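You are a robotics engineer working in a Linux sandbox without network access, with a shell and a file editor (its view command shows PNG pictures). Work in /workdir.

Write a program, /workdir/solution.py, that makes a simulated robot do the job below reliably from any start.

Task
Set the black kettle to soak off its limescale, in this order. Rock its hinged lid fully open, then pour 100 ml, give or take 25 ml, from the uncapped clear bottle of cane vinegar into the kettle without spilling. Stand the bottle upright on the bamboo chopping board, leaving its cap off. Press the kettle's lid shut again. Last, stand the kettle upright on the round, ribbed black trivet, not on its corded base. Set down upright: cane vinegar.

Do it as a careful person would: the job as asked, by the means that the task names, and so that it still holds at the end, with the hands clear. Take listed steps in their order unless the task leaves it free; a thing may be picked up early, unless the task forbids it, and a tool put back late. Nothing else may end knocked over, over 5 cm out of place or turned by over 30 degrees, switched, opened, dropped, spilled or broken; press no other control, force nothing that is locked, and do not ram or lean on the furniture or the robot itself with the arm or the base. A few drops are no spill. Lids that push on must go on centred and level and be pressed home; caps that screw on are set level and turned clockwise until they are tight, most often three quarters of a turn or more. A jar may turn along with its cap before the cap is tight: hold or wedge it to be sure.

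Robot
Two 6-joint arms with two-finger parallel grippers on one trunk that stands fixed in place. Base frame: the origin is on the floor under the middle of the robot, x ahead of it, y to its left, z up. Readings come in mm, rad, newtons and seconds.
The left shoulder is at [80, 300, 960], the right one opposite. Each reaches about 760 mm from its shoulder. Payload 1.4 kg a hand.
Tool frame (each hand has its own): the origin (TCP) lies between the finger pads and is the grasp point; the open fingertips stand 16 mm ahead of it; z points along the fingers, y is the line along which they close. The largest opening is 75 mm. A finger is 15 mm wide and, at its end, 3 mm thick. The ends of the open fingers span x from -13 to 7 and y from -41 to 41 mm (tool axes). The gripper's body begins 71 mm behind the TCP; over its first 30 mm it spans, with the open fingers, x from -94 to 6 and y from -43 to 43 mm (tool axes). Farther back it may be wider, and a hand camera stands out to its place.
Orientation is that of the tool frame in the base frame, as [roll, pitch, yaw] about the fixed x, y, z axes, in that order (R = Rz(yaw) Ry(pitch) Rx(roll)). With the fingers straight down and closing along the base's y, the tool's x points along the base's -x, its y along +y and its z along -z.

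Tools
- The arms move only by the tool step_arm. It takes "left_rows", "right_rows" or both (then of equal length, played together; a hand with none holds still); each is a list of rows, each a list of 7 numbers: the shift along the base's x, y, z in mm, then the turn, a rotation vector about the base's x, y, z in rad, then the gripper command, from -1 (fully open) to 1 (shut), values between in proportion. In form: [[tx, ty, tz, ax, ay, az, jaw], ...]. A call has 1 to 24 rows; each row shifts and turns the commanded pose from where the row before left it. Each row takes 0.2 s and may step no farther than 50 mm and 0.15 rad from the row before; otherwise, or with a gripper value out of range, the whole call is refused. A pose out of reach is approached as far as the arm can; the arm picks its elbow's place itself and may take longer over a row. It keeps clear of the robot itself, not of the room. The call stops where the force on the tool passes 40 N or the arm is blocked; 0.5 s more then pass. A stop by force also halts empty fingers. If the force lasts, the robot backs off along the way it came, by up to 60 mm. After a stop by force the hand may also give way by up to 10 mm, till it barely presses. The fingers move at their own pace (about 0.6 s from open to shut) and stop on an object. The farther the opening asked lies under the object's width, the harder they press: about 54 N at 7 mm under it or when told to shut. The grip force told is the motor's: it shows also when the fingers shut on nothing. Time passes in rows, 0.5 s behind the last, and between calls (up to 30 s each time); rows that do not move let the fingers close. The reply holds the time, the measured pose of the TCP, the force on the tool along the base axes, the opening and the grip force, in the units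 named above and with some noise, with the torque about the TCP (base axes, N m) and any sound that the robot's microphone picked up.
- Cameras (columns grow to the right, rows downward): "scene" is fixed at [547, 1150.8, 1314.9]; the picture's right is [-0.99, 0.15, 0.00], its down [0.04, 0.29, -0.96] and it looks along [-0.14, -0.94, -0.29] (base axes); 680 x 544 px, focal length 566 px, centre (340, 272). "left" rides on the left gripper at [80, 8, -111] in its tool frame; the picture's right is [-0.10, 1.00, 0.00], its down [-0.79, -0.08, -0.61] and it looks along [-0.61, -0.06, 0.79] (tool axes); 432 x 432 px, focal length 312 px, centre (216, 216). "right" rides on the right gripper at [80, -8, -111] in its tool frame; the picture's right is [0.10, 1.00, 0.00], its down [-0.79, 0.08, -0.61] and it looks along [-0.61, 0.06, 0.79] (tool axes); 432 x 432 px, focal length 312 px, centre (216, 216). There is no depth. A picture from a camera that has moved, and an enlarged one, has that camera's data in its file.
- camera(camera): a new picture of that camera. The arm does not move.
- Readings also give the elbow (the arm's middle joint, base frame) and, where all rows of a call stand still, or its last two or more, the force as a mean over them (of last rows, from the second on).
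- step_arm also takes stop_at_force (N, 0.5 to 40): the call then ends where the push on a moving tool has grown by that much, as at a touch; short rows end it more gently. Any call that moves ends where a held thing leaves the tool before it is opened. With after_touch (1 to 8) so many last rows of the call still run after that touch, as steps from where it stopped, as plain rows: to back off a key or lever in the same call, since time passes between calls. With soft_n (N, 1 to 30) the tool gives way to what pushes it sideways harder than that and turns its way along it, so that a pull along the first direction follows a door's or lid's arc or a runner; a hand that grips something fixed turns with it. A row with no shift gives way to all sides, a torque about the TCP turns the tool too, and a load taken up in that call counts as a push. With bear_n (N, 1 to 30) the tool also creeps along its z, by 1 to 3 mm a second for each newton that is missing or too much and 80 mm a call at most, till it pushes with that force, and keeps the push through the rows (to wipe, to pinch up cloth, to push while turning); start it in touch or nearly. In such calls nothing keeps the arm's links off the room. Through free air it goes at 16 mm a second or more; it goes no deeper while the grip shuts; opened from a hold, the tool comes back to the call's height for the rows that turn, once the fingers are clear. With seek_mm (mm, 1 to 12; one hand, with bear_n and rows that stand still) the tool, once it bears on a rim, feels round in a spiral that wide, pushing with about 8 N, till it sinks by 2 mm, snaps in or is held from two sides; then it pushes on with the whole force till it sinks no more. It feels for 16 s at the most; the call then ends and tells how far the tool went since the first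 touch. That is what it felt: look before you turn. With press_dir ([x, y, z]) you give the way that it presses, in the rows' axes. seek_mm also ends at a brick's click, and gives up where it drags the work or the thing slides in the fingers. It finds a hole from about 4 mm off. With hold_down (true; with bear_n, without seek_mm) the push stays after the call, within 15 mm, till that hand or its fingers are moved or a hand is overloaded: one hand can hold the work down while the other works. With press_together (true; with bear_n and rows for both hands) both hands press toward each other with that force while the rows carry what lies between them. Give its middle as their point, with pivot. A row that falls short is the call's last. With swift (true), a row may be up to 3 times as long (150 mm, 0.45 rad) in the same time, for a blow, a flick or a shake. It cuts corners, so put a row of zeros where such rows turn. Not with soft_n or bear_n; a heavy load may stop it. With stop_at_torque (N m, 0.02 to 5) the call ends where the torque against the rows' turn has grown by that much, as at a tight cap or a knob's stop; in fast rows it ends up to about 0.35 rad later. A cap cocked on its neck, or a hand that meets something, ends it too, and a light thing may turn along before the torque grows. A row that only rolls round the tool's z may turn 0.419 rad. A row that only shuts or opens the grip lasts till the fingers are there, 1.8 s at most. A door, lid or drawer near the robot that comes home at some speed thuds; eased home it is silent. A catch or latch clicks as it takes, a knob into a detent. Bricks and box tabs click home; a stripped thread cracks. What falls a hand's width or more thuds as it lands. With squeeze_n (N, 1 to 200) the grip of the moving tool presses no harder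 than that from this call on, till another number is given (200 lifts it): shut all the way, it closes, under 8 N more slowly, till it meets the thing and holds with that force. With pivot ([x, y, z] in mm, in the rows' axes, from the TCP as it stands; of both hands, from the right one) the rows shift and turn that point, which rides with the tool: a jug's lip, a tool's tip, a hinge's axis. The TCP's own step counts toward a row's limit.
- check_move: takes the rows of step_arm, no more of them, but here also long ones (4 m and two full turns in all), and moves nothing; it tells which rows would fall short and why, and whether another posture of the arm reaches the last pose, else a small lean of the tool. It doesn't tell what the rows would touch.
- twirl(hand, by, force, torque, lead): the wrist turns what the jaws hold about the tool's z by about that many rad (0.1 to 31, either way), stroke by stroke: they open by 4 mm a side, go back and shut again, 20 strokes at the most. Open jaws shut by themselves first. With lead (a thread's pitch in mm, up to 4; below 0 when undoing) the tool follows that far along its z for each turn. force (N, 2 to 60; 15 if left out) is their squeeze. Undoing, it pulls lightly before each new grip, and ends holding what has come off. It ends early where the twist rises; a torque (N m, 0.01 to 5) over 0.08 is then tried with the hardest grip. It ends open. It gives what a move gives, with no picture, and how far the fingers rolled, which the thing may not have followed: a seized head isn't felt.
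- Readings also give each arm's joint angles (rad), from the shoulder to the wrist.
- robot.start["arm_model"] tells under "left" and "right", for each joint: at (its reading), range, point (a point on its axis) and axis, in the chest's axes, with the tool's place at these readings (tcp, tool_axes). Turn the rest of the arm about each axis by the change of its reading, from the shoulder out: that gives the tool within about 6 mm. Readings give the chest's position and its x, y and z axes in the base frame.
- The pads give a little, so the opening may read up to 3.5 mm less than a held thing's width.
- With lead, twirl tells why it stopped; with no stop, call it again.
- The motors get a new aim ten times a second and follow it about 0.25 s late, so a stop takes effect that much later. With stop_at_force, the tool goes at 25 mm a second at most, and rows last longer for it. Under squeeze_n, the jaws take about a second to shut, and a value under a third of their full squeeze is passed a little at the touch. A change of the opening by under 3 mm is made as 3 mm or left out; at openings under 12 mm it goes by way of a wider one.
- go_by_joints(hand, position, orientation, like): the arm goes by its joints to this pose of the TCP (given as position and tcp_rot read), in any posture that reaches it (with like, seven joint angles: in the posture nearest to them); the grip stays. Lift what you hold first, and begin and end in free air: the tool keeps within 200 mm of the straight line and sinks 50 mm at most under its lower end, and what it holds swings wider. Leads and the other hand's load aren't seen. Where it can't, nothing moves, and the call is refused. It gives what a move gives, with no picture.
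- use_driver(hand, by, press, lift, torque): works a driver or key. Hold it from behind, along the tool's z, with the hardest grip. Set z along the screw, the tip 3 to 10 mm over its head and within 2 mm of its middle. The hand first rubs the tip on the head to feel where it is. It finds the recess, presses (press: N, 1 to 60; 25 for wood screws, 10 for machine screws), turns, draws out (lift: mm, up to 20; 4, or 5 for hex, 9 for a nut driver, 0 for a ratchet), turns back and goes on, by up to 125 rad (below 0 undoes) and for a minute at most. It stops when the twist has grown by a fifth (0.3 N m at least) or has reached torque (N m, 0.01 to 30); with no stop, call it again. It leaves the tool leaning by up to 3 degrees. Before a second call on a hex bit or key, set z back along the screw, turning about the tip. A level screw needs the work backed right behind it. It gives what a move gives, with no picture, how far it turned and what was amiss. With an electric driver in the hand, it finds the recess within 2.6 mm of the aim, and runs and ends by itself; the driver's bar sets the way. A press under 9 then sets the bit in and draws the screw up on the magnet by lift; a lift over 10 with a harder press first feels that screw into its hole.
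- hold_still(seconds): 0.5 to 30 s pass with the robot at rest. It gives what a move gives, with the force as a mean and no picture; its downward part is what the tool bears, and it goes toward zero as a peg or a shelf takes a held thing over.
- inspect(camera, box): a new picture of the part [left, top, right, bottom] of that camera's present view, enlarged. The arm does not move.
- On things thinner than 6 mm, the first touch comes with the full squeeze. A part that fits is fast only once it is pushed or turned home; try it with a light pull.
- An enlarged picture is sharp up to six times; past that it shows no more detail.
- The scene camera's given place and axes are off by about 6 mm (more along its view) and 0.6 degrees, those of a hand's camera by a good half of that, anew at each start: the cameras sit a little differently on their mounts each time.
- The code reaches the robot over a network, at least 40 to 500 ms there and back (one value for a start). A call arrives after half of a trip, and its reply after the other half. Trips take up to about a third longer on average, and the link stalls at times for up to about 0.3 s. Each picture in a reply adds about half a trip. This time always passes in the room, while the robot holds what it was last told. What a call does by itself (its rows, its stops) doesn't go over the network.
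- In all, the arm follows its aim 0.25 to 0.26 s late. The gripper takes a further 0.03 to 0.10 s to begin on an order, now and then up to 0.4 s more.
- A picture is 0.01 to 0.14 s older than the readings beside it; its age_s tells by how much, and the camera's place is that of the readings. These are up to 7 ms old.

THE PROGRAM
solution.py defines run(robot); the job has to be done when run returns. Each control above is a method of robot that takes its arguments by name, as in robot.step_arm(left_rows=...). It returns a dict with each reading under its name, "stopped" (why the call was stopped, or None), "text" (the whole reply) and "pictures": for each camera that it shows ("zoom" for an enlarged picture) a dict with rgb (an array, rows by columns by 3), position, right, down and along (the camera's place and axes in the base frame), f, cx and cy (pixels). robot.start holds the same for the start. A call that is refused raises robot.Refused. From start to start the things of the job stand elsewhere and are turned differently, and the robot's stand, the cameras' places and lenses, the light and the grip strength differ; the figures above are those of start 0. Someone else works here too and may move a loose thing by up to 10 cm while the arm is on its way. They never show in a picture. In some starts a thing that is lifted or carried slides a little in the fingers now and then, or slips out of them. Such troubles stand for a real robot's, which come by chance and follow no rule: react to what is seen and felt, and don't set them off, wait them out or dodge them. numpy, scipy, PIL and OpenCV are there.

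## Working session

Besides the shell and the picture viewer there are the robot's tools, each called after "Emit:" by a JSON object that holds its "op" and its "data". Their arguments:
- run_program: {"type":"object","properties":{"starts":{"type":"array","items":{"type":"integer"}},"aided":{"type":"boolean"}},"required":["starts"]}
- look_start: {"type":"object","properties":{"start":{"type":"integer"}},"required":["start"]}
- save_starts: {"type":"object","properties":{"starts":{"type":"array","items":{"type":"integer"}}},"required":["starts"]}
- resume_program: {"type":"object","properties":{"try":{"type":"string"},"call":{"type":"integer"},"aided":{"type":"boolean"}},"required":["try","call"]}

Start 0 reads:
t: 0.0
left_position: [305.4, 300.0, 1033.3]
left_tcp_rot: [3.133, 0.001, 3.131]
left_force: [0.1, -0.1, 0.1]
left_torque: [-0.01, 0.01, 0.02]
left_finger_gap: 75.1
left_grip_force: 0.1
left_joint angles: [0.005, 0.082, 0.0, 1.527, 1.531, 1.58, -0.003]
left_elbow: [102.1, 299.9, 1223.1]
right_position: [236.3, -463.2, 1034.6]
right_tcp_rot: [-3.131, -0.002, 3.138]
right_force: [-0.2, 0.1, 0.4]
right_torque: [0.01, 0.01, 0.02]
right_finger_gap: 75.1
right_grip_force: 0.0
right_joint angles: [-0.632, 0.024, 0.0, 1.583, 1.529, 1.581, -0.628]
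right_elbow: [81.0, -316.1, 1224.0]
chest position: [-0.0, -0.0, 959.9]
chest axes: [[1.0, 0.0, 0.0], [0.0, 1.0, 0.0], [0.0, 0.0, 1.0]]
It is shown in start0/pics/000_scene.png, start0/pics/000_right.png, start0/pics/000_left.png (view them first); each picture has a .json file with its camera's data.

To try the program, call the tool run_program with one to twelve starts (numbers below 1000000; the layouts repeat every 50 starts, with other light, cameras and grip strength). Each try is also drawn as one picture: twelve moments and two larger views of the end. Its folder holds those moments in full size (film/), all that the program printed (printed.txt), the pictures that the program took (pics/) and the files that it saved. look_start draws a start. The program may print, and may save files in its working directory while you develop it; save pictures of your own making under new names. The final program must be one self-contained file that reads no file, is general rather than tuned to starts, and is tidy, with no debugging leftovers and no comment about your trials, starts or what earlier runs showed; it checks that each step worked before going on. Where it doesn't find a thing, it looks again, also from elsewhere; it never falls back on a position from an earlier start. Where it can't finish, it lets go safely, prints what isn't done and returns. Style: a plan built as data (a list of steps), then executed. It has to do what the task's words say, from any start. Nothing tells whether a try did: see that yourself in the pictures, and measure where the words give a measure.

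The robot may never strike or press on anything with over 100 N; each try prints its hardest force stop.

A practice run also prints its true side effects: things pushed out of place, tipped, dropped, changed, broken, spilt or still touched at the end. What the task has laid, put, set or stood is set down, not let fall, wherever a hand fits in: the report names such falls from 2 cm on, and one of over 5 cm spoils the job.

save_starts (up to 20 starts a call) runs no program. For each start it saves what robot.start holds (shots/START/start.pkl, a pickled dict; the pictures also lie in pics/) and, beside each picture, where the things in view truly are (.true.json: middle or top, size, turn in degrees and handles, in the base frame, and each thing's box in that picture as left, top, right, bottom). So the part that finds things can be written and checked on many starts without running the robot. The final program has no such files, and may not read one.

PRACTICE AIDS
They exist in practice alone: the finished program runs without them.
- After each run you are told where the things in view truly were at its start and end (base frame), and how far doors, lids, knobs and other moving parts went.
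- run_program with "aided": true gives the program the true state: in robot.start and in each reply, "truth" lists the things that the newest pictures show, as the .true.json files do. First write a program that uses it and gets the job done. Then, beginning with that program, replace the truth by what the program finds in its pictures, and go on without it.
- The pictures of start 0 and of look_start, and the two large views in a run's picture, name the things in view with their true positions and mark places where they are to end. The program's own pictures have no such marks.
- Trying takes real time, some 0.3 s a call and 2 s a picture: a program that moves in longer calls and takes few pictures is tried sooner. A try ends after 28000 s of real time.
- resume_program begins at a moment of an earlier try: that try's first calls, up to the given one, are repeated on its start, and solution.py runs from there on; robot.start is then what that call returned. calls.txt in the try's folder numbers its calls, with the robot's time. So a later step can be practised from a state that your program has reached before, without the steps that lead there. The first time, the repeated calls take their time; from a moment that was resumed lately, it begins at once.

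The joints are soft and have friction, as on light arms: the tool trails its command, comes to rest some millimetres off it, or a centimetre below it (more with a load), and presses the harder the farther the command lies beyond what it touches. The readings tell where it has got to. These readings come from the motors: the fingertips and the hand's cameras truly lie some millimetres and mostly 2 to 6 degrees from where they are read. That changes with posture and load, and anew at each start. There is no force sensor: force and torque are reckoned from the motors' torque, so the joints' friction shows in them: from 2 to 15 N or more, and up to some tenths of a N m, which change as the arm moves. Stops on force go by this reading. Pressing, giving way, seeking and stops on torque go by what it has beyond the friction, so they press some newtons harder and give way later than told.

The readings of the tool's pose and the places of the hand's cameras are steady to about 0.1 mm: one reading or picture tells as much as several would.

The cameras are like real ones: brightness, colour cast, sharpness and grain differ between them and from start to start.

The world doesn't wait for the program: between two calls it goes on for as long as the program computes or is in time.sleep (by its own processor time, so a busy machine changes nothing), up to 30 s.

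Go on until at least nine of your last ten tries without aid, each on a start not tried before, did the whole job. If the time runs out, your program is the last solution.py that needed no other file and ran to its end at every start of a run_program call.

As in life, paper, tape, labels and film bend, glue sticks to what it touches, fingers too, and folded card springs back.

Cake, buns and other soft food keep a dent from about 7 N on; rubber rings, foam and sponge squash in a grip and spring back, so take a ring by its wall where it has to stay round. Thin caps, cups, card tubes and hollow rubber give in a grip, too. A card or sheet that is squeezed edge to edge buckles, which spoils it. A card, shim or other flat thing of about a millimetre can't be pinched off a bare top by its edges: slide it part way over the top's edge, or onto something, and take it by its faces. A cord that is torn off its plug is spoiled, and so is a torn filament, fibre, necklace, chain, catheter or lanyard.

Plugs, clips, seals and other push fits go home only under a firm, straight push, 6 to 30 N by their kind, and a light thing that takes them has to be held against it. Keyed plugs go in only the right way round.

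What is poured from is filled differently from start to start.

```bash
cd /workdir; ls -laR . | head -50; for f in start0/pics/*.json; do echo $f; cat $f; echo; done; nproc; free -g; python3 -c "import numpy, scipy, cv2, PIL; print(numpy.__version__, scipy.__version__, cv2.__version__, PIL.__version__)"; python3 --version; pip list 2>/dev/null
```

```text
.:
total 16
drwxr-xr-x  4 agent agent 4096 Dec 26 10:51 .
drwxr-xr-x 22 root  root  4096 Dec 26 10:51 ..
drwxr-xr-x  2 agent agent 4096 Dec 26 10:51 pics
drwxr-xr-x  3 agent agent 4096 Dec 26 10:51 start0

./pics:
total 8
drwxr-xr-x 2 agent agent 4096 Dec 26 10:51 .
drwxr-xr-x 4 agent agent 4096 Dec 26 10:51 ..

./start0:
total 12
drwxr-xr-x 3 agent agent 4096 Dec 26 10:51 .
drwxr-xr-x 4 agent agent 4096 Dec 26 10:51 ..
drwxr-xr-x 2 agent agent 4096 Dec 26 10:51 pics

./start0/pics:
total 1000
drwxr-xr-x 2 agent agent   4096 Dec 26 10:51 .
drwxr-xr-x 3 agent agent   4096 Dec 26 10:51 ..
-rw-r--r-- 1 agent agent    197 Jan  1  1970 000_left.json
-rw-r--r-- 1 agent agent 266689 Jan  1  1970 000_left.png
-rw-r--r-- 1 agent agent    196 Jan  1  1970 000_right.json
-rw-r--r-- 1 agent agent 221509 Jan  1  1970 000_right.png
-rw-r--r-- 1 agent agent    196 Jan  1  1970 000_scene.json
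-rw-r--r-- 1 agent agent 507305 Jan  1  1970 000_scene.png
start0/pics/000_left.json
{"position": [224.9, 308.5, 1144.0], "right": [0.1067, 0.9943, 0.0088], "down": [0.7848, -0.0897, 0.6131], "along": [0.6104, -0.0585, -0.7899], "f": 311.8, "cx": 216.0, "cy": 216.0, "age_s": 0.016}
start0/pics/000_right.json
{"position": [155.2, -469.5, 1145.5], "right": [-0.0945, 0.9955, -0.01], "down": [0.7885, 0.0809, 0.6097], "along": [0.6077, 0.0497, -0.7926], "f": 311.8, "cx": 216.0, "cy": 216.0, "age_s": 0.032}
start0/pics/000_scene.json
{"position": [547.0, 1150.8, 1314.9], "right": [-0.9887, 0.1501, 0.0], "down": [0.0441, 0.2905, -0.9559], "along": [-0.1435, -0.945, -0.2938], "f": 566.0, "cx": 340.0, "cy": 272.0, "age_s": 0.028}
2
               total        used        free      shared  buff/cache   available
Mem:               3           0           3           0           0           3
Swap:              0           0           0
2.3.5 1.16.1 4.12.0 12.3.0
Python 3.13.15
```

View /workdir/start0/pics/000_scene.png

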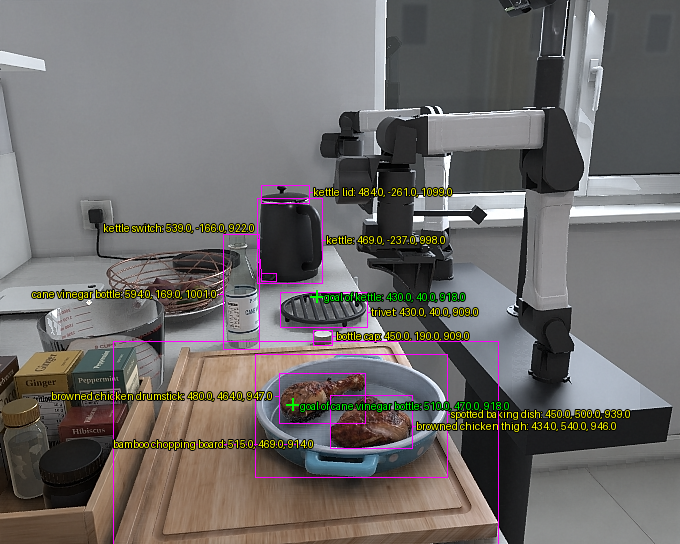

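View /workdir/start0/pics/000_right.png

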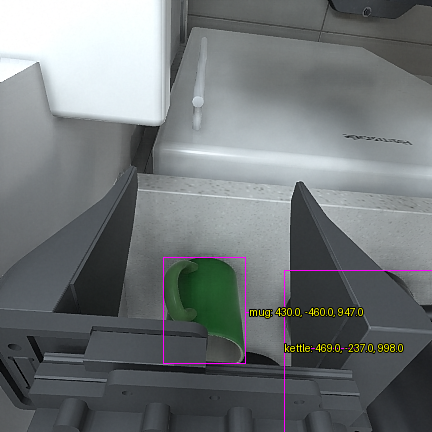

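View /workdir/start0/pics/000_left.png

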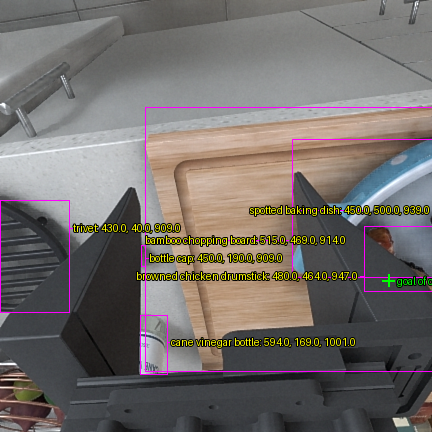

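Emit:
{"op": "save_starts", "data": {"starts": [0,1,2,3,4,5,6,7,8,9,10,11,12,13,14,15,16,17,18,19]}}

```text
shots/0: start.pkl, pics/000_scene.true.json, pics/000_right.true.json, pics/000_left.true.json
shots/1: start.pkl, pics/000_scene.true.json, pics/000_right.true.json, pics/000_left.true.json
shots/2: start.pkl, pics/000_scene.true.json, pics/000_right.true.json, pics/000_left.true.json
shots/3: start.pkl, pics/000_scene.true.json, pics/000_right.true.json, pics/000_left.true.json
shots/4: start.pkl, pics/000_scene.true.json, pics/000_right.true.json, pics/000_left.true.json
shots/5: start.pkl, pics/000_scene.true.json, pics/000_right.true.json, pics/000_left.true.json
shots/6: start.pkl, pics/000_scene.true.json, pics/000_right.true.json, pics/000_left.true.json
shots/7: start.pkl, pics/000_scene.true.json, pics/000_right.true.json, pics/000_left.true.json
shots/8: start.pkl, pics/000_scene.true.json, pics/000_right.true.json, pics/000_left.true.json
shots/9: start.pkl, pics/000_scene.true.json, pics/000_right.true.json, pics/000_left.true.json
shots/10: start.pkl, pics/000_scene.true.json, pics/000_right.true.json, pics/000_left.true.json
shots/11: start.pkl, pics/000_scene.true.json, pics/000_right.true.json, pics/000_left.true.json
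shots/12: start.pkl, pics/000_scene.true.json, pics/000_right.true.json, pics/000_left.true.json
shots/13: start.pkl, pics/000_scene.true.json, pics/000_right.true.json, pics/000_left.true.json
shots/14: start.pkl, pics/000_scene.true.json, pics/000_right.true.json, pics/000_left.true.json
shots/15: start.pkl, pics/000_scene.true.json, pics/000_right.true.json, pics/000_left.true.json
shots/16: start.pkl, pics/000_scene.true.json, pics/000_right.true.json, pics/000_left.true.json
shots/17: start.pkl, pics/000_scene.true.json, pics/000_right.true.json, pics/000_left.true.json
shots/18: start.pkl, pics/000_scene.true.json, pics/000_right.true.json, pics/000_left.true.json
shots/19: start.pkl, pics/000_scene.true.json, pics/000_right.true.json, pics/000_left.true.json
```

Emit:
{"op": "look_start", "data": {"start": 1}}

```text
t: 0.0
left_position: [302.5, 297.3, 889.7]
left_tcp_rot: [-3.133, -0.014, 3.131]
left_force: [-0.7, -0.1, 0.8]
left_torque: [0.03, -0.03, -0.02]
left_finger_gap: 75.0
left_grip_force: 0.0
left_joint angles: [0.005, 0.133, 0.0, 2.053, 0.969, 1.562, -0.003]
left_elbow: [115.2, 300.0, 1222.1]
right_position: [307.0, -302.4, 884.4]
right_tcp_rot: [-3.135, 0.005, -3.142]
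right_force: [0.3, 0.1, 0.7]
right_torque: [-0.04, 0.02, 0.02]
right_finger_gap: 75.0
right_grip_force: 0.1
right_joint angles: [-0.003, 0.138, 0.0, 2.065, 0.932, 1.578, -0.003]
right_elbow: [116.0, -300.1, 1220.9]
chest position: [0.1, -0.1, 959.9]
chest axes: [[1.0, 0.0, 0.0], [0.0, 1.0, 0.0], [0.0, 0.0, 1.0]]
pictures: runs/002_start1/pics/000_scene.png, runs/002_start1/pics/000_right.png, runs/002_start1/pics/000_left.png
```

```bash
cd /workdir; ls -la shots/0 shots/0/pics runs/*; cat shots/0/pics/000_scene.true.json; echo; python3 -c "
import pickle
d=pickle.load(open('shots/0/start.pkl','rb'))
for k,v in d.items():
    if k=='pictures':
        for kk,vv in v.items(): print(kk,{a:(b if a!='rgb' else b.shape) for a,b in vv.items()})
    else: print(repr(k),v)
"
```

```text
runs/002_start1:
total 12
drwxr-xr-x 3 agent agent 4096 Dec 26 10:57 .
drwxr-xr-x 3 agent agent 4096 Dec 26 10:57 ..
drwxr-xr-x 2 agent agent 4096 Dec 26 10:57 pics

shots/0:
total 2196
drwxr-xr-x  3 agent agent    4096 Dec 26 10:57 .
drwxr-xr-x 22 agent agent    4096 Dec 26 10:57 ..
drwxr-xr-x  2 agent agent    4096 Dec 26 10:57 pics
-rw-r--r--  1 agent agent 2234112 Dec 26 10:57 start.pkl

shots/0/pics:
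total 1012
drwxr-xr-x 2 agent agent   4096 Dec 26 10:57 .
drwxr-xr-x 3 agent agent   4096 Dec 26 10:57 ..
-rw-r--r-- 1 agent agent    197 Jan  1  1970 000_left.json
-rw-r--r-- 1 agent agent 266726 Jan  1  1970 000_left.png
-rw-r--r-- 1 agent agent   2270 Jan  1  1970 000_left.true.json
-rw-r--r-- 1 agent agent    196 Jan  1  1970 000_right.json
-rw-r--r-- 1 agent agent 227259 Jan  1  1970 000_right.png
-rw-r--r-- 1 agent agent   2157 Jan  1  1970 000_right.true.json
-rw-r--r-- 1 agent agent    196 Jan  1  1970 000_scene.json
-rw-r--r-- 1 agent agent 502351 Jan  1  1970 000_scene.png
-rw-r--r-- 1 agent agent   2389 Jan  1  1970 000_scene.true.json
{"time_s": 0.0, "things": [{"name": "kettle lid", "centre": [484.0, -261.0, 1099.0], "handles": [[493.0, -275.0, 1122.0]], "moves": "turns", "axis": [-0.85, -0.53, 0.0], "pivot": [454.0, -212.0, 1099.0], "now": -0.0, "shut_open": [0.0, 82.0], "box": [261, 185, 309, 203]}, {"name": "cane vinegar bottle", "centre": [594.0, 169.0, 1001.0], "size": [58.0, 58.0, 203.0], "yaw": -107.0, "tilt": 0, "foot_top_z": [900.0, 1103.0], "box": [223, 234, 259, 349]}, {"name": "kettle", "centre": [469.0, -237.0, 998.0], "size": [219.0, 156.0, 196.0], "yaw": 122.0, "tilt": 0, "foot_top_z": [900.0, 1096.0], "handles": [[420.0, -158.0, 1013.0]], "box": [257, 198, 322, 283]}, {"name": "chopping board", "top": [510.0, 470.0, 918.0], "size": [400.0, 300.0], "yaw": -90.0}, {"name": "trivet", "top": [430.0, 40.0, 918.0], "size": [122.0, 122.0], "yaw": -90.0}, {"name": "bottle cap", "centre": [450.0, 190.0, 909.0], "size": [33.0, 33.0, 18.0], "yaw": -90.0, "tilt": 0, "foot_top_z": [900.0, 918.0], "box": [313, 330, 332, 345]}, {"name": "mug", "centre": [430.0, -460.0, 947.0], "size": [116.0, 78.0, 95.0], "yaw": -150.0, "tilt": 0, "foot_top_z": [900.0, 995.0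], "handles": [[384.0, -487.0, 955.0]]}, {"name": "spotted baking dish", "centre": [450.0, 500.0, 939.0], "size": [284.0, 244.0, 41.0], "yaw": -105.0, "tilt": 0, "foot_top_z": [918.0, 959.0], "handles": [[416.0, 368.0, 946.0], [484.0, 632.0, 946.0]], "box": [255, 354, 447, 477]}, {"name": "browned chicken drumstick", "centre": [480.0, 464.0, 947.0], "size": [101.0, 123.0, 44.0], "yaw": -90.0, "tilt": 0, "foot_top_z": [925.0, 969.0], "box": [279, 373, 365, 423]}, {"name": "browned chicken thigh", "centre": [434.0, 540.0, 946.0], "size": [117.0, 105.0, 43.0], "yaw": -90.0, "tilt": 0, "foot_top_z": [925.0, 967.0], "box": [330, 395, 412, 448]}, {"name": "bamboo chopping board", "centre": [515.0, 469.0, 914.0], "size": [460.0, 372.0, 29.0], "yaw": -92.0, "tilt": 0, "foot_top_z": [900.0, 928.0], "box": [113, 341, 498, 544]}, {"name": "trivet", "centre": [430.0, 40.0, 909.0], "size": [180.0, 180.0, 18.0], "yaw": -90.0, "tilt": 0, "foot_top_z": [900.0, 918.0], "box": [280, 292, 367, 327]}, {"name": "kettle switch", "centre": [539.0, -166.0, 922.0], "handles": [[541.0, -161.0, 926.0]], "moves": "turns", "axis": [-0.88, 0.47, 0.0], "pivot": [520.0, -200.0, 922.0], "now": -0.0, "shut_open": [0.0, 14.0], "box": [261, 273, 276, 281]}]}
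'stopped' None
'text' t: 0.0
left_position: [305.4, 300.0, 1033.3]
left_tcp_rot: [3.133, 0.001, 3.131]
left_force: [0.1, -0.1, 0.1]
left_torque: [-0.01, 0.01, 0.02]
left_finger_gap: 75.1
left_grip_force: 0.1
left_joint angles: [0.005, 0.082, 0.0, 1.527, 1.531, 1.58, -0.003]
left_elbow: [102.1, 299.9, 1223.1]
right_position: [236.3, -463.2, 1034.6]
right_tcp_rot: [-3.131, -0.002, 3.138]
right_force: [-0.2, 0.1, 0.4]
right_torque: [0.01, 0.01, 0.02]
right_finger_gap: 75.1
right_grip_force: 0.0
right_joint angles: [-0.632, 0.024, 0.0, 1.583, 1.529, 1.581, -0.628]
right_elbow: [81.0, -316.1, 1224.0]
chest position: [-0.0, -0.0, 959.9]
chest axes: [[1.0, 0.0, 0.0], [0.0, 1.0, 0.0], [0.0, 0.0, 1.0]]
't' 0.0
'left_position' [305.4, 300.0, 1033.3]
'left_tcp_rot' [3.133, 0.001, 3.131]
'left_force' [0.1, -0.1, 0.1]
'left_torque' [-0.01, 0.01, 0.02]
'left_finger_gap' 75.1
'left_grip_force' 0.1
'left_joint angles' [0.005, 0.082, 0.0, 1.527, 1.531, 1.58, -0.003]
'left_elbow' [102.1, 299.9, 1223.1]
'right_position' [236.3, -463.2, 1034.6]
'right_tcp_rot' [-3.131, -0.002, 3.138]
'right_force' [-0.2, 0.1, 0.4]
'right_torque' [0.01, 0.01, 0.02]
'right_finger_gap' 75.1
'right_grip_force' 0.0
'right_joint angles' [-0.632, 0.024, 0.0, 1.583, 1.529, 1.581, -0.628]
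'right_elbow' [81.0, -316.1, 1224.0]
'chest position' [-0.0, -0.0, 959.9]
'chest axes' [[1.0, 0.0, 0.0], [0.0, 1.0, 0.0], [0.0, 0.0, 1.0]]
scene {'position': array([ 547. , 1150.8, 1314.9]), 'right': array([-0.9887,  0.1501,  0.    ]), 'down': array([ 0.0441,  0.2905, -0.9559]), 'along': array([-0.1435, -0.945 , -0.2938]), 'f': 566.0, 'cx': 340.0, 'cy': 272.0, 'age_s': 0.028, 'rgb': (544, 680, 3)}
right {'position': array([ 155.2, -469.5, 1145.5]), 'right': array([-0.0945,  0.9955, -0.01  ]), 'down': array([0.7885, 0.0809, 0.6097]), 'along': array([ 0.6077,  0.0497, -0.7926]), 'f': 311.8, 'cx': 216.0, 'cy': 216.0, 'age_s': 0.032, 'rgb': (432, 432, 3)}
left {'position': array([ 224.9,  308.5, 1144. ]), 'right': array([0.1067, 0.9943, 0.0088]), 'down': array([ 0.7848, -0.0897,  0.6131]), 'along': array([ 0.6104, -0.0585, -0.7899]), 'f': 311.8, 'cx': 216.0, 'cy': 216.0, 'age_s': 0.016, 'rgb': (432, 432, 3)}
'arm_model' {'left': {'at': [0.00593, 0.08273, 0.0, 1.52646, 1.5303, 1.57917, -0.00419], 'range': [[-2.58309, 3.01942], [-1.53589, 2.05949], [0.0, 0.0], [0.03491, 3.05433], [-1.53589, 1.53589], [0.03491, 3.10669], [-2.05949, 2.05949]], 'point': [[60.0, 300.0, -40.9], [80.0, 299.9, 0.0], [80.0, 299.9, 0.0], [101.8, 299.7, 263.1], [348.9, 298.3, 313.6], [388.6, 298.1, 239.7], [349.2, 298.6, 204.3]], 'axis': [[0.0, 0.0, -1.0], [0.0059, 1.0, 0.0], [0.0, 0.0, 0.0], [0.0059, 1.0, 0.0], [0.0059, 1.0, 0.0], [1.0, -0.0059, 0.002], [-0.0021, -0.0083, 1.0]], 'slides': [False, False, False, False, False, False, False], 'tcp': [305.4, 300.1, 73.3], 'tool_axes': [[-1.0, 0.01, -0.002], [0.01, 0.9999, 0.0083], [0.0021, 0.0083, -1.0]]}, 'right': {'at': [-0.63216, 0.02374, 0.0, 1.58389, 1.52961, 1.58057, -0.62832], 'range': [[-2.58309, 3.01942], [-1.53589, 2.05949], [0.0, 0.0], [0.03491,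 3.05433], [-1.53589, 1.53589], [0.03491, 3.10669], [-2.05949, 2.05949]], 'point': [[60.0, -300.0, -40.9], [76.1, -311.8, 0.0], [76.1, -311.8, 0.0], [81.2, -315.5, 263.9], [280.5, -461.5, 314.9], [312.6, -485.0, 241.1], [280.7, -462.1, 205.6]], 'axis': [[0.0, 0.0, 1.0], [0.5909, 0.8067, 0.0], [0.0, 0.0, 0.0], [0.5909, 0.8067, 0.0], [0.5909, 0.8067, 0.0], [-0.8067, 0.5909, -0.0045], [-0.0022, -0.0106, -0.9999]], 'slides': [False, False, False, False, False, False, False], 'tcp': [236.4, -463.3, 74.7], 'tool_axes': [[-1.0, 0.0039, 0.0022], [0.0038, 0.9999, -0.0106], [-0.0022, -0.0106, -0.9999]]}}
```

View /workdir/runs/002_start1/pics/000_scene.png

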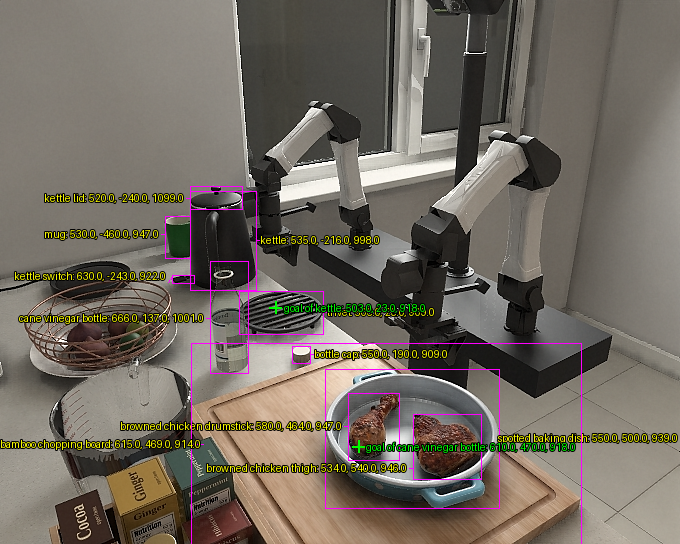

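```bash
cd /workdir; cat > tab.py <<'E'
import json,pickle,sys,glob,os
import numpy as np
def truth(s):
    T={}
    for c in ['scene','left','right']:
        for t in json.load(open(f'shots/{s}/pics/000_{c}.true.json'))['things']:
            k=t['name']+('_top' if 'top' in t else '')
            if k not in T: T[k]=t
    return T
if __name__=='__main__':
  for s in sorted(int(x) for x in os.listdir('shots')):
    T=truth(s); d=pickle.load(open(f'shots/{s}/start.pkl','rb'))
    g=lambda n,k:T.get(n,{}).get(k)
    print(s,'K',g('kettle','centre'),g('kettle','yaw'),g('kettle','size'),'lid',g('kettle lid','centre'),'B',g('cane vinegar bottle','centre'),g('cane vinegar bottle','size'),'T',g('trivet','centre'),'board',g('bamboo chopping board','centre'),g('bamboo chopping board','yaw'))
    print('    dish',g('spotted baking dish','centre'),g('spotted baking dish','yaw'),'cap',g('bottle cap','centre'),'mug',g('mug','centre'),'sw',g('kettle switch','centre'),'cam',d['pictures']['scene']['position'],d['pictures']['scene']['f'],d['pictures']['left']['f'],'L',d['left_position'],'R',d['right_position'],d['chest position'], [k for k in T if k not in truth(0)])
E
python3 tab.py
cat > sheet.py <<'E'
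import sys,pickle,numpy as np,cv2
from PIL import Image
ss=[int(x) for x in sys.argv[2:]]
ims=[]
for s in ss:
    im=pickle.load(open(f'shots/{s}/start.pkl','rb'))['pictures']['scene']['rgb'].copy()
    cv2.putText(im,str(s),(5,25),0,0.8,(255,255,0),2); ims.append(im)
rows=[np.hstack(ims[i:i+3]) for i in range(0,len(ims),3)]
Image.fromarray(np.vstack(rows)).save(sys.argv[1])
E
mkdir -p v; python3 sheet.py v/a.png 0 1 2 3 4 5; python3 sheet.py v/b.png 6 7 8 9 10 11;  python3 sheet.py v/c.png 12 13 14 15 16 17
```

```text
0 K [469.0, -237.0, 998.0] 122.0 [219.0, 156.0, 196.0] lid [484.0, -261.0, 1099.0] B [594.0, 169.0, 1001.0] [58.0, 58.0, 203.0] T [430.0, 40.0, 909.0] board [515.0, 469.0, 914.0] -92.0
    dish [450.0, 500.0, 939.0] -105.0 cap [450.0, 190.0, 909.0] mug [430.0, -460.0, 947.0] sw [539.0, -166.0, 922.0] cam [ 547.  1150.8 1314.9] 566.0 311.8 L [305.4, 300.0, 1033.3] R [236.3, -463.2, 1034.6] [-0.0, -0.0, 959.9] []
1 K [535.0, -216.0, 998.0] 60.0 [219.0, 156.0, 196.0] lid [520.0, -240.0, 1099.0] B [666.0, 137.0, 1001.0] [58.0, 58.0, 203.0] T [503.0, 23.0, 909.0] board [615.0, 469.0, 914.0] -92.0
    dish [550.0, 500.0, 939.0] -105.0 cap [550.0, 190.0, 909.0] mug [530.0, -460.0, 947.0] sw [630.0, -243.0, 922.0] cam [ 993.2  986.1 1480.8] 568.2 311.8 L [302.5, 297.3, 889.7] R [307.0, -302.4, 884.4] [0.1, -0.1, 959.9] ['crockery cupboard door']
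2 K [473.0, -173.0, 998.0] -118.0 [219.0, 156.0, 196.0] lid [487.0, -148.0, 1099.0] B [614.0, 156.0, 1001.0] [58.0, 58.0, 203.0] T [466.0, 86.0, 909.0] board [565.0, 519.0, 914.0] -92.0
    dish [500.0, 550.0, 939.0] -105.0 cap [500.0, 240.0, 909.0] mug [480.0, -410.0, 947.0] sw [377.0, -148.0, 922.0] cam [ 971.9 1460.4 1458.9] 747.3 311.8 L [307.0, 302.5, 884.7] R [306.7, -300.7, 884.3] [-0.1, -0.0, 960.1] ['crockery cupboard door', 'kettle base']
3 K [518.0, -139.0, 998.0] 2.0 [219.0, 156.0, 196.0] lid [490.0, -139.0, 1099.0] B [615.0, 121.0, 1001.0] [58.0, 58.0, 203.0] T [446.0, 89.0, 909.0] board [565.0, 519.0, 914.0] -92.0
    dish [500.0, 550.0, 939.0] -105.0 cap [500.0, 240.0, 909.0] mug [480.0, -410.0, 947.0] sw None cam [ 604.7 1193.3 1441.8] 525.0 311.8 L [306.3, 301.0, 885.3] R [306.7, -298.8, 884.4] [-0.1, -0.0, 960.2] ['crockery cupboard door', 'kettle base']
4 K [588.0, -336.0, 998.0] -154.0 [219.0, 156.0, 196.0] lid [613.0, -324.0, 1099.0] B [715.0, -61.0, 1001.0] [58.0, 58.0, 203.0] T [560.0, -46.0, 909.0] board [665.0, 369.0, 914.0] -92.0
    dish [600.0, 400.0, 939.0] -105.0 cap [600.0, 90.0, 909.0] mug [580.0, -560.0, 947.0] sw [523.0, -260.0, 922.0] cam [ 444.5  978.9 1543. ] 458.8 311.8 L [306.1, 300.3, 885.4] R [398.8, -297.3, 884.4] [0.0, -0.1, 959.9] ['crockery cupboard door']
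5 K [562.0, -189.0, 998.0] -87.0 [219.0, 156.0, 196.0] lid [562.0, -161.0, 1099.0] B [558.0, 176.0, 1001.0] [58.0, 58.0, 203.0] T [510.0, 35.0, 909.0] board [565.0, 519.0, 914.0] -92.0
    dish [500.0, 550.0, 939.0] -105.0 cap [500.0, 240.0, 909.0] mug [480.0, -410.0, 947.0] sw [467.0, -218.0, 922.0] cam [ 599.4 1155.6 1569.8] 490.7 311.8 L [305.5, 302.6, 884.8] R [308.5, -298.2, 885.1] [0.1, -0.0, 960.1] ['crockery cupboard door', 'kettle base']
6 K [525.0, -206.0, 998.0] 117.0 [219.0, 156.0, 196.0] lid [537.0, -231.0, 1099.0] B [639.0, 143.0, 1001.0] [58.0, 58.0, 203.0] T [471.0, 53.0, 909.0] board [565.0, 469.0, 914.0] -92.0
    dish [500.0, 500.0, 939.0] -105.0 cap [500.0, 190.0, 909.0] mug [480.0, -460.0, 947.0] sw [600.0, -141.0, 922.0] cam [ 885.3 1032.8 1435.1] 563.9 311.8 L [305.8, 300.3, 884.1] R [305.1, -302.2, 884.0] [0.1, 0.1, 960.0] ['crockery cupboard door']
7 K [556.0, -231.0, 998.0] -79.0 [219.0, 156.0, 196.0] lid [551.0, -203.0, 1099.0] B [658.0, 183.0, 1001.0] [58.0, 58.0, 203.0] T [529.0, 33.0, 909.0] board [615.0, 469.0, 914.0] -92.0
    dish [550.0, 500.0, 939.0] -105.0 cap [550.0, 190.0, 909.0] mug [530.0, -460.0, 947.0] sw None cam [1045.3  977.8 1431. ] 604.5 311.8 L [307.9, 298.0, 884.7] R [306.9, -298.6, 884.4] [0.2, -0.1, 960.0] ['crockery cupboard door']
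8 K [585.0, -300.0, 998.0] 14.0 [219.0, 156.0, 196.0] lid [558.0, -307.0, 1099.0] B [749.0, 46.0, 1001.0] [58.0, 58.0, 203.0] T [580.0, -60.0, 909.0] board [665.0, 369.0, 914.0] -92.0
    dish [601.0, 400.0, 939.0] -105.0 cap None mug None sw None cam [ 313.7  985.  1452.7] 488.3 311.8 L [396.9, 301.6, 874.9] R [306.6, -301.7, 884.2] [0.3, 0.0, 960.1] ['crockery cupboard door']
9 K [550.0, -239.0, 998.0] 176.0 [219.0, 156.0, 196.0] lid [578.0, -241.0, 1099.0] B [674.0, 135.0, 1001.0] [58.0, 58.0, 203.0] T [512.0, -4.0, 909.0] board [615.0, 419.0, 914.0] -92.0
    dish [550.0, 450.0, 939.0] -105.0 cap [550.0, 140.0, 909.0] mug [530.0, -510.0, 947.0] sw [533.0, -140.0, 922.0] cam [   3.2 1279.7 1688.5] 697.8 311.8 L [307.3, 297.7, 884.6] R [305.9, -299.4, 884.8] [-0.1, 0.2, 959.9] ['crockery cupboard door']
10 K [518.0, -206.0, 998.0] -17.0 [219.0, 156.0, 196.0] lid [491.0, -198.0, 1099.0] B [656.0, 161.0, 1001.0] [58.0, 58.0, 203.0] T [457.0, 20.0, 909.0] board [565.0, 469.0, 914.0] -92.0
    dish [500.0, 500.0, 939.0] -105.0 cap [500.0, 190.0, 909.0] mug [480.0, -460.0, 947.0] sw None cam [ 940.6 1048.1 1326.5] 635.0 311.8 L [307.5, 300.5, 884.9] R [306.0, -299.9, 884.2] [-0.1, -0.1, 960.0] ['crockery cupboard door']
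11 K [512.0, -260.0, 998.0] -132.0 [219.0, 156.0, 196.0] lid [531.0, -240.0, 1099.0] B [656.0, 129.0, 1001.0] [58.0, 58.0, 203.0] T [467.0, -5.0, 909.0] board [565.0, 419.0, 914.0] -92.0
    dish [500.0, 450.0, 939.0] -105.0 cap [500.0, 140.0, 909.0] mug None sw [424.0, -214.0, 922.0] cam [ 519.6 1058.7 1480.6] 482.7 311.8 L [308.7, 298.0, 884.9] R [298.9, -246.2, 883.9] [0.0, -0.1, 960.1] ['crockery cupboard door']
12 K [534.0, -297.0, 998.0] -96.0 [219.0, 156.0, 196.0] lid [537.0, -269.0, 1099.0] B [627.0, 101.0, 1001.0] [58.0, 58.0, 203.0] T [475.0, -22.0, 909.0] board [565.0, 419.0, 914.0] -92.0
    dish [500.0, 450.0, 939.0] -105.0 cap [500.0, 140.0, 909.0] mug None sw [435.0, -311.0, 922.0] cam [ 841.2 1026.  1339.8] 593.0 311.8 L [302.9, 302.2, 888.1] R [306.0, -300.5, 884.5] [0.0, -0.1, 960.1] ['crockery cupboard door']
13 K [433.0, -136.0, 998.0] 4.0 [219.0, 156.0, 196.0] lid [405.0, -137.0, 1099.0] B [582.0, 207.0, 1001.0] [58.0, 58.0, 203.0] T None board [515.0, 519.0, 914.0] -92.0
    dish [450.0, 550.0, 939.0] -105.0 cap [450.0, 240.0, 909.0] mug [430.0, -410.0, 947.0] sw [463.0, -231.0, 922.0] cam [ 553.7 1137.1 1543. ] 480.9 311.8 L [237.9, 461.0, 1034.2] R [496.6, -297.8, 1036.2] [0.1, -0.3, 960.1] ['kettle base', 'red onion', 'lime', 'copper wire basket']
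14 K [581.0, -303.0, 998.0] 73.0 [219.0, 156.0, 196.0] lid [573.0, -330.0, 1099.0] B [644.0, 124.0, 1001.0] [58.0, 58.0, 203.0] T [530.0, -10.0, 909.0] board [615.0, 419.0, 914.0] -92.0
    dish [550.0, 450.0, 939.0] -105.0 cap [550.0, 140.0, 909.0] mug None sw [681.0, -309.0, 922.0] cam [ 660.  1048.7 1486.7] 490.4 311.8 L [306.4, 301.3, 885.2] R [305.4, -300.7, 884.4] [-0.1, 0.0, 960.0] ['crockery cupboard door']
15 K [551.0, -223.0, 998.0] -121.0 [219.0, 156.0, 196.0] lid [566.0, -199.0, 1099.0] B [685.0, 140.0, 1001.0] [58.0, 58.0, 203.0] T [501.0, 34.0, 909.0] board [615.0, 469.0, 914.0] -92.0
    dish [550.0, 500.0, 939.0] -105.0 cap [550.0, 190.0, 909.0] mug [530.0, -460.0, 947.0] sw [456.0, -194.0, 922.0] cam [ 923.8 1772.  1705.4] 747.3 311.8 L [302.6, 297.9, 888.3] R [305.5, -297.9, 884.4] [0.1, -0.1, 960.1] ['crockery cupboard door']
16 K [427.0, -214.0, 998.0] -116.0 [219.0, 156.0, 196.0] lid [440.0, -189.0, 1099.0] B [574.0, 161.0, 1001.0] [58.0, 58.0, 203.0] T [421.0, 29.0, 909.0] board [515.0, 469.0, 914.0] -92.0
    dish [450.0, 500.0, 939.0] -105.0 cap [450.0, 190.0, 909.0] mug [430.0, -460.0, 947.0] sw None cam [ 431.7 1121.4 1478.3] 487.3 311.8 L [305.7, 300.2, 1031.8] R [236.9, -462.6, 1034.6] [-0.1, 0.1, 960.0] []
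17 K [575.0, -338.0, 998.0] -163.0 [219.0, 156.0, 196.0] lid [602.0, -331.0, 1099.0] B [738.0, 57.0, 1001.0] [58.0, 58.0, 203.0] T [556.0, -65.0, 909.0] board [665.0, 369.0, 914.0] -92.0
    dish [600.0, 400.0, 939.0] -105.0 cap [600.0, 90.0, 909.0] mug None sw [524.0, -252.0, 922.0] cam [ 736.  1013.2 1416. ] 517.3 311.8 L [308.3, 300.8, 885.0] R [303.2, -299.3, 884.7] [-0.1, 0.0, 959.9] ['crockery cupboard door']
18 K [543.0, -205.0, 998.0] 86.0 [219.0, 156.0, 196.0] lid [541.0, -233.0, 1099.0] B [631.0, 156.0, 1001.0] [58.0, 58.0, 203.0] T [480.0, 40.0, 909.0] board [565.0, 469.0, 914.0] -92.0
    dish [500.0, 500.0, 939.0] -105.0 cap [500.0, 190.0, 909.0] mug [480.0, -460.0, 947.0] sw [641.0, -187.0, 922.0] cam [ 455.8 1162.6 1370.2] 536.1 311.8 L [305.7, 298.0, 885.5] R [307.2, -300.5, 884.8] [-0.0, -0.0, 960.2] ['crockery cupboard door']
19 K [580.0, -328.0, 998.0] 40.0 [219.0, 156.0, 196.0] lid [558.0, -345.0, 1099.0] B [736.0, 63.0, 1001.0] [58.0, 58.0, 203.0] T [584.0, -71.0, 909.0] board [665.0, 369.0, 914.0] -92.0
    dish [600.0, 400.0, 939.0] -105.0 cap [600.0, 90.0, 909.0] mug [580.0, -560.0, 947.0] sw None cam [ 570.6 1308.7 1676.7] 659.3 311.8 L [307.3, 301.1, 884.8] R [304.4, -300.3, 884.0] [0.1, 0.1, 959.9] ['crockery cupboard door']
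```

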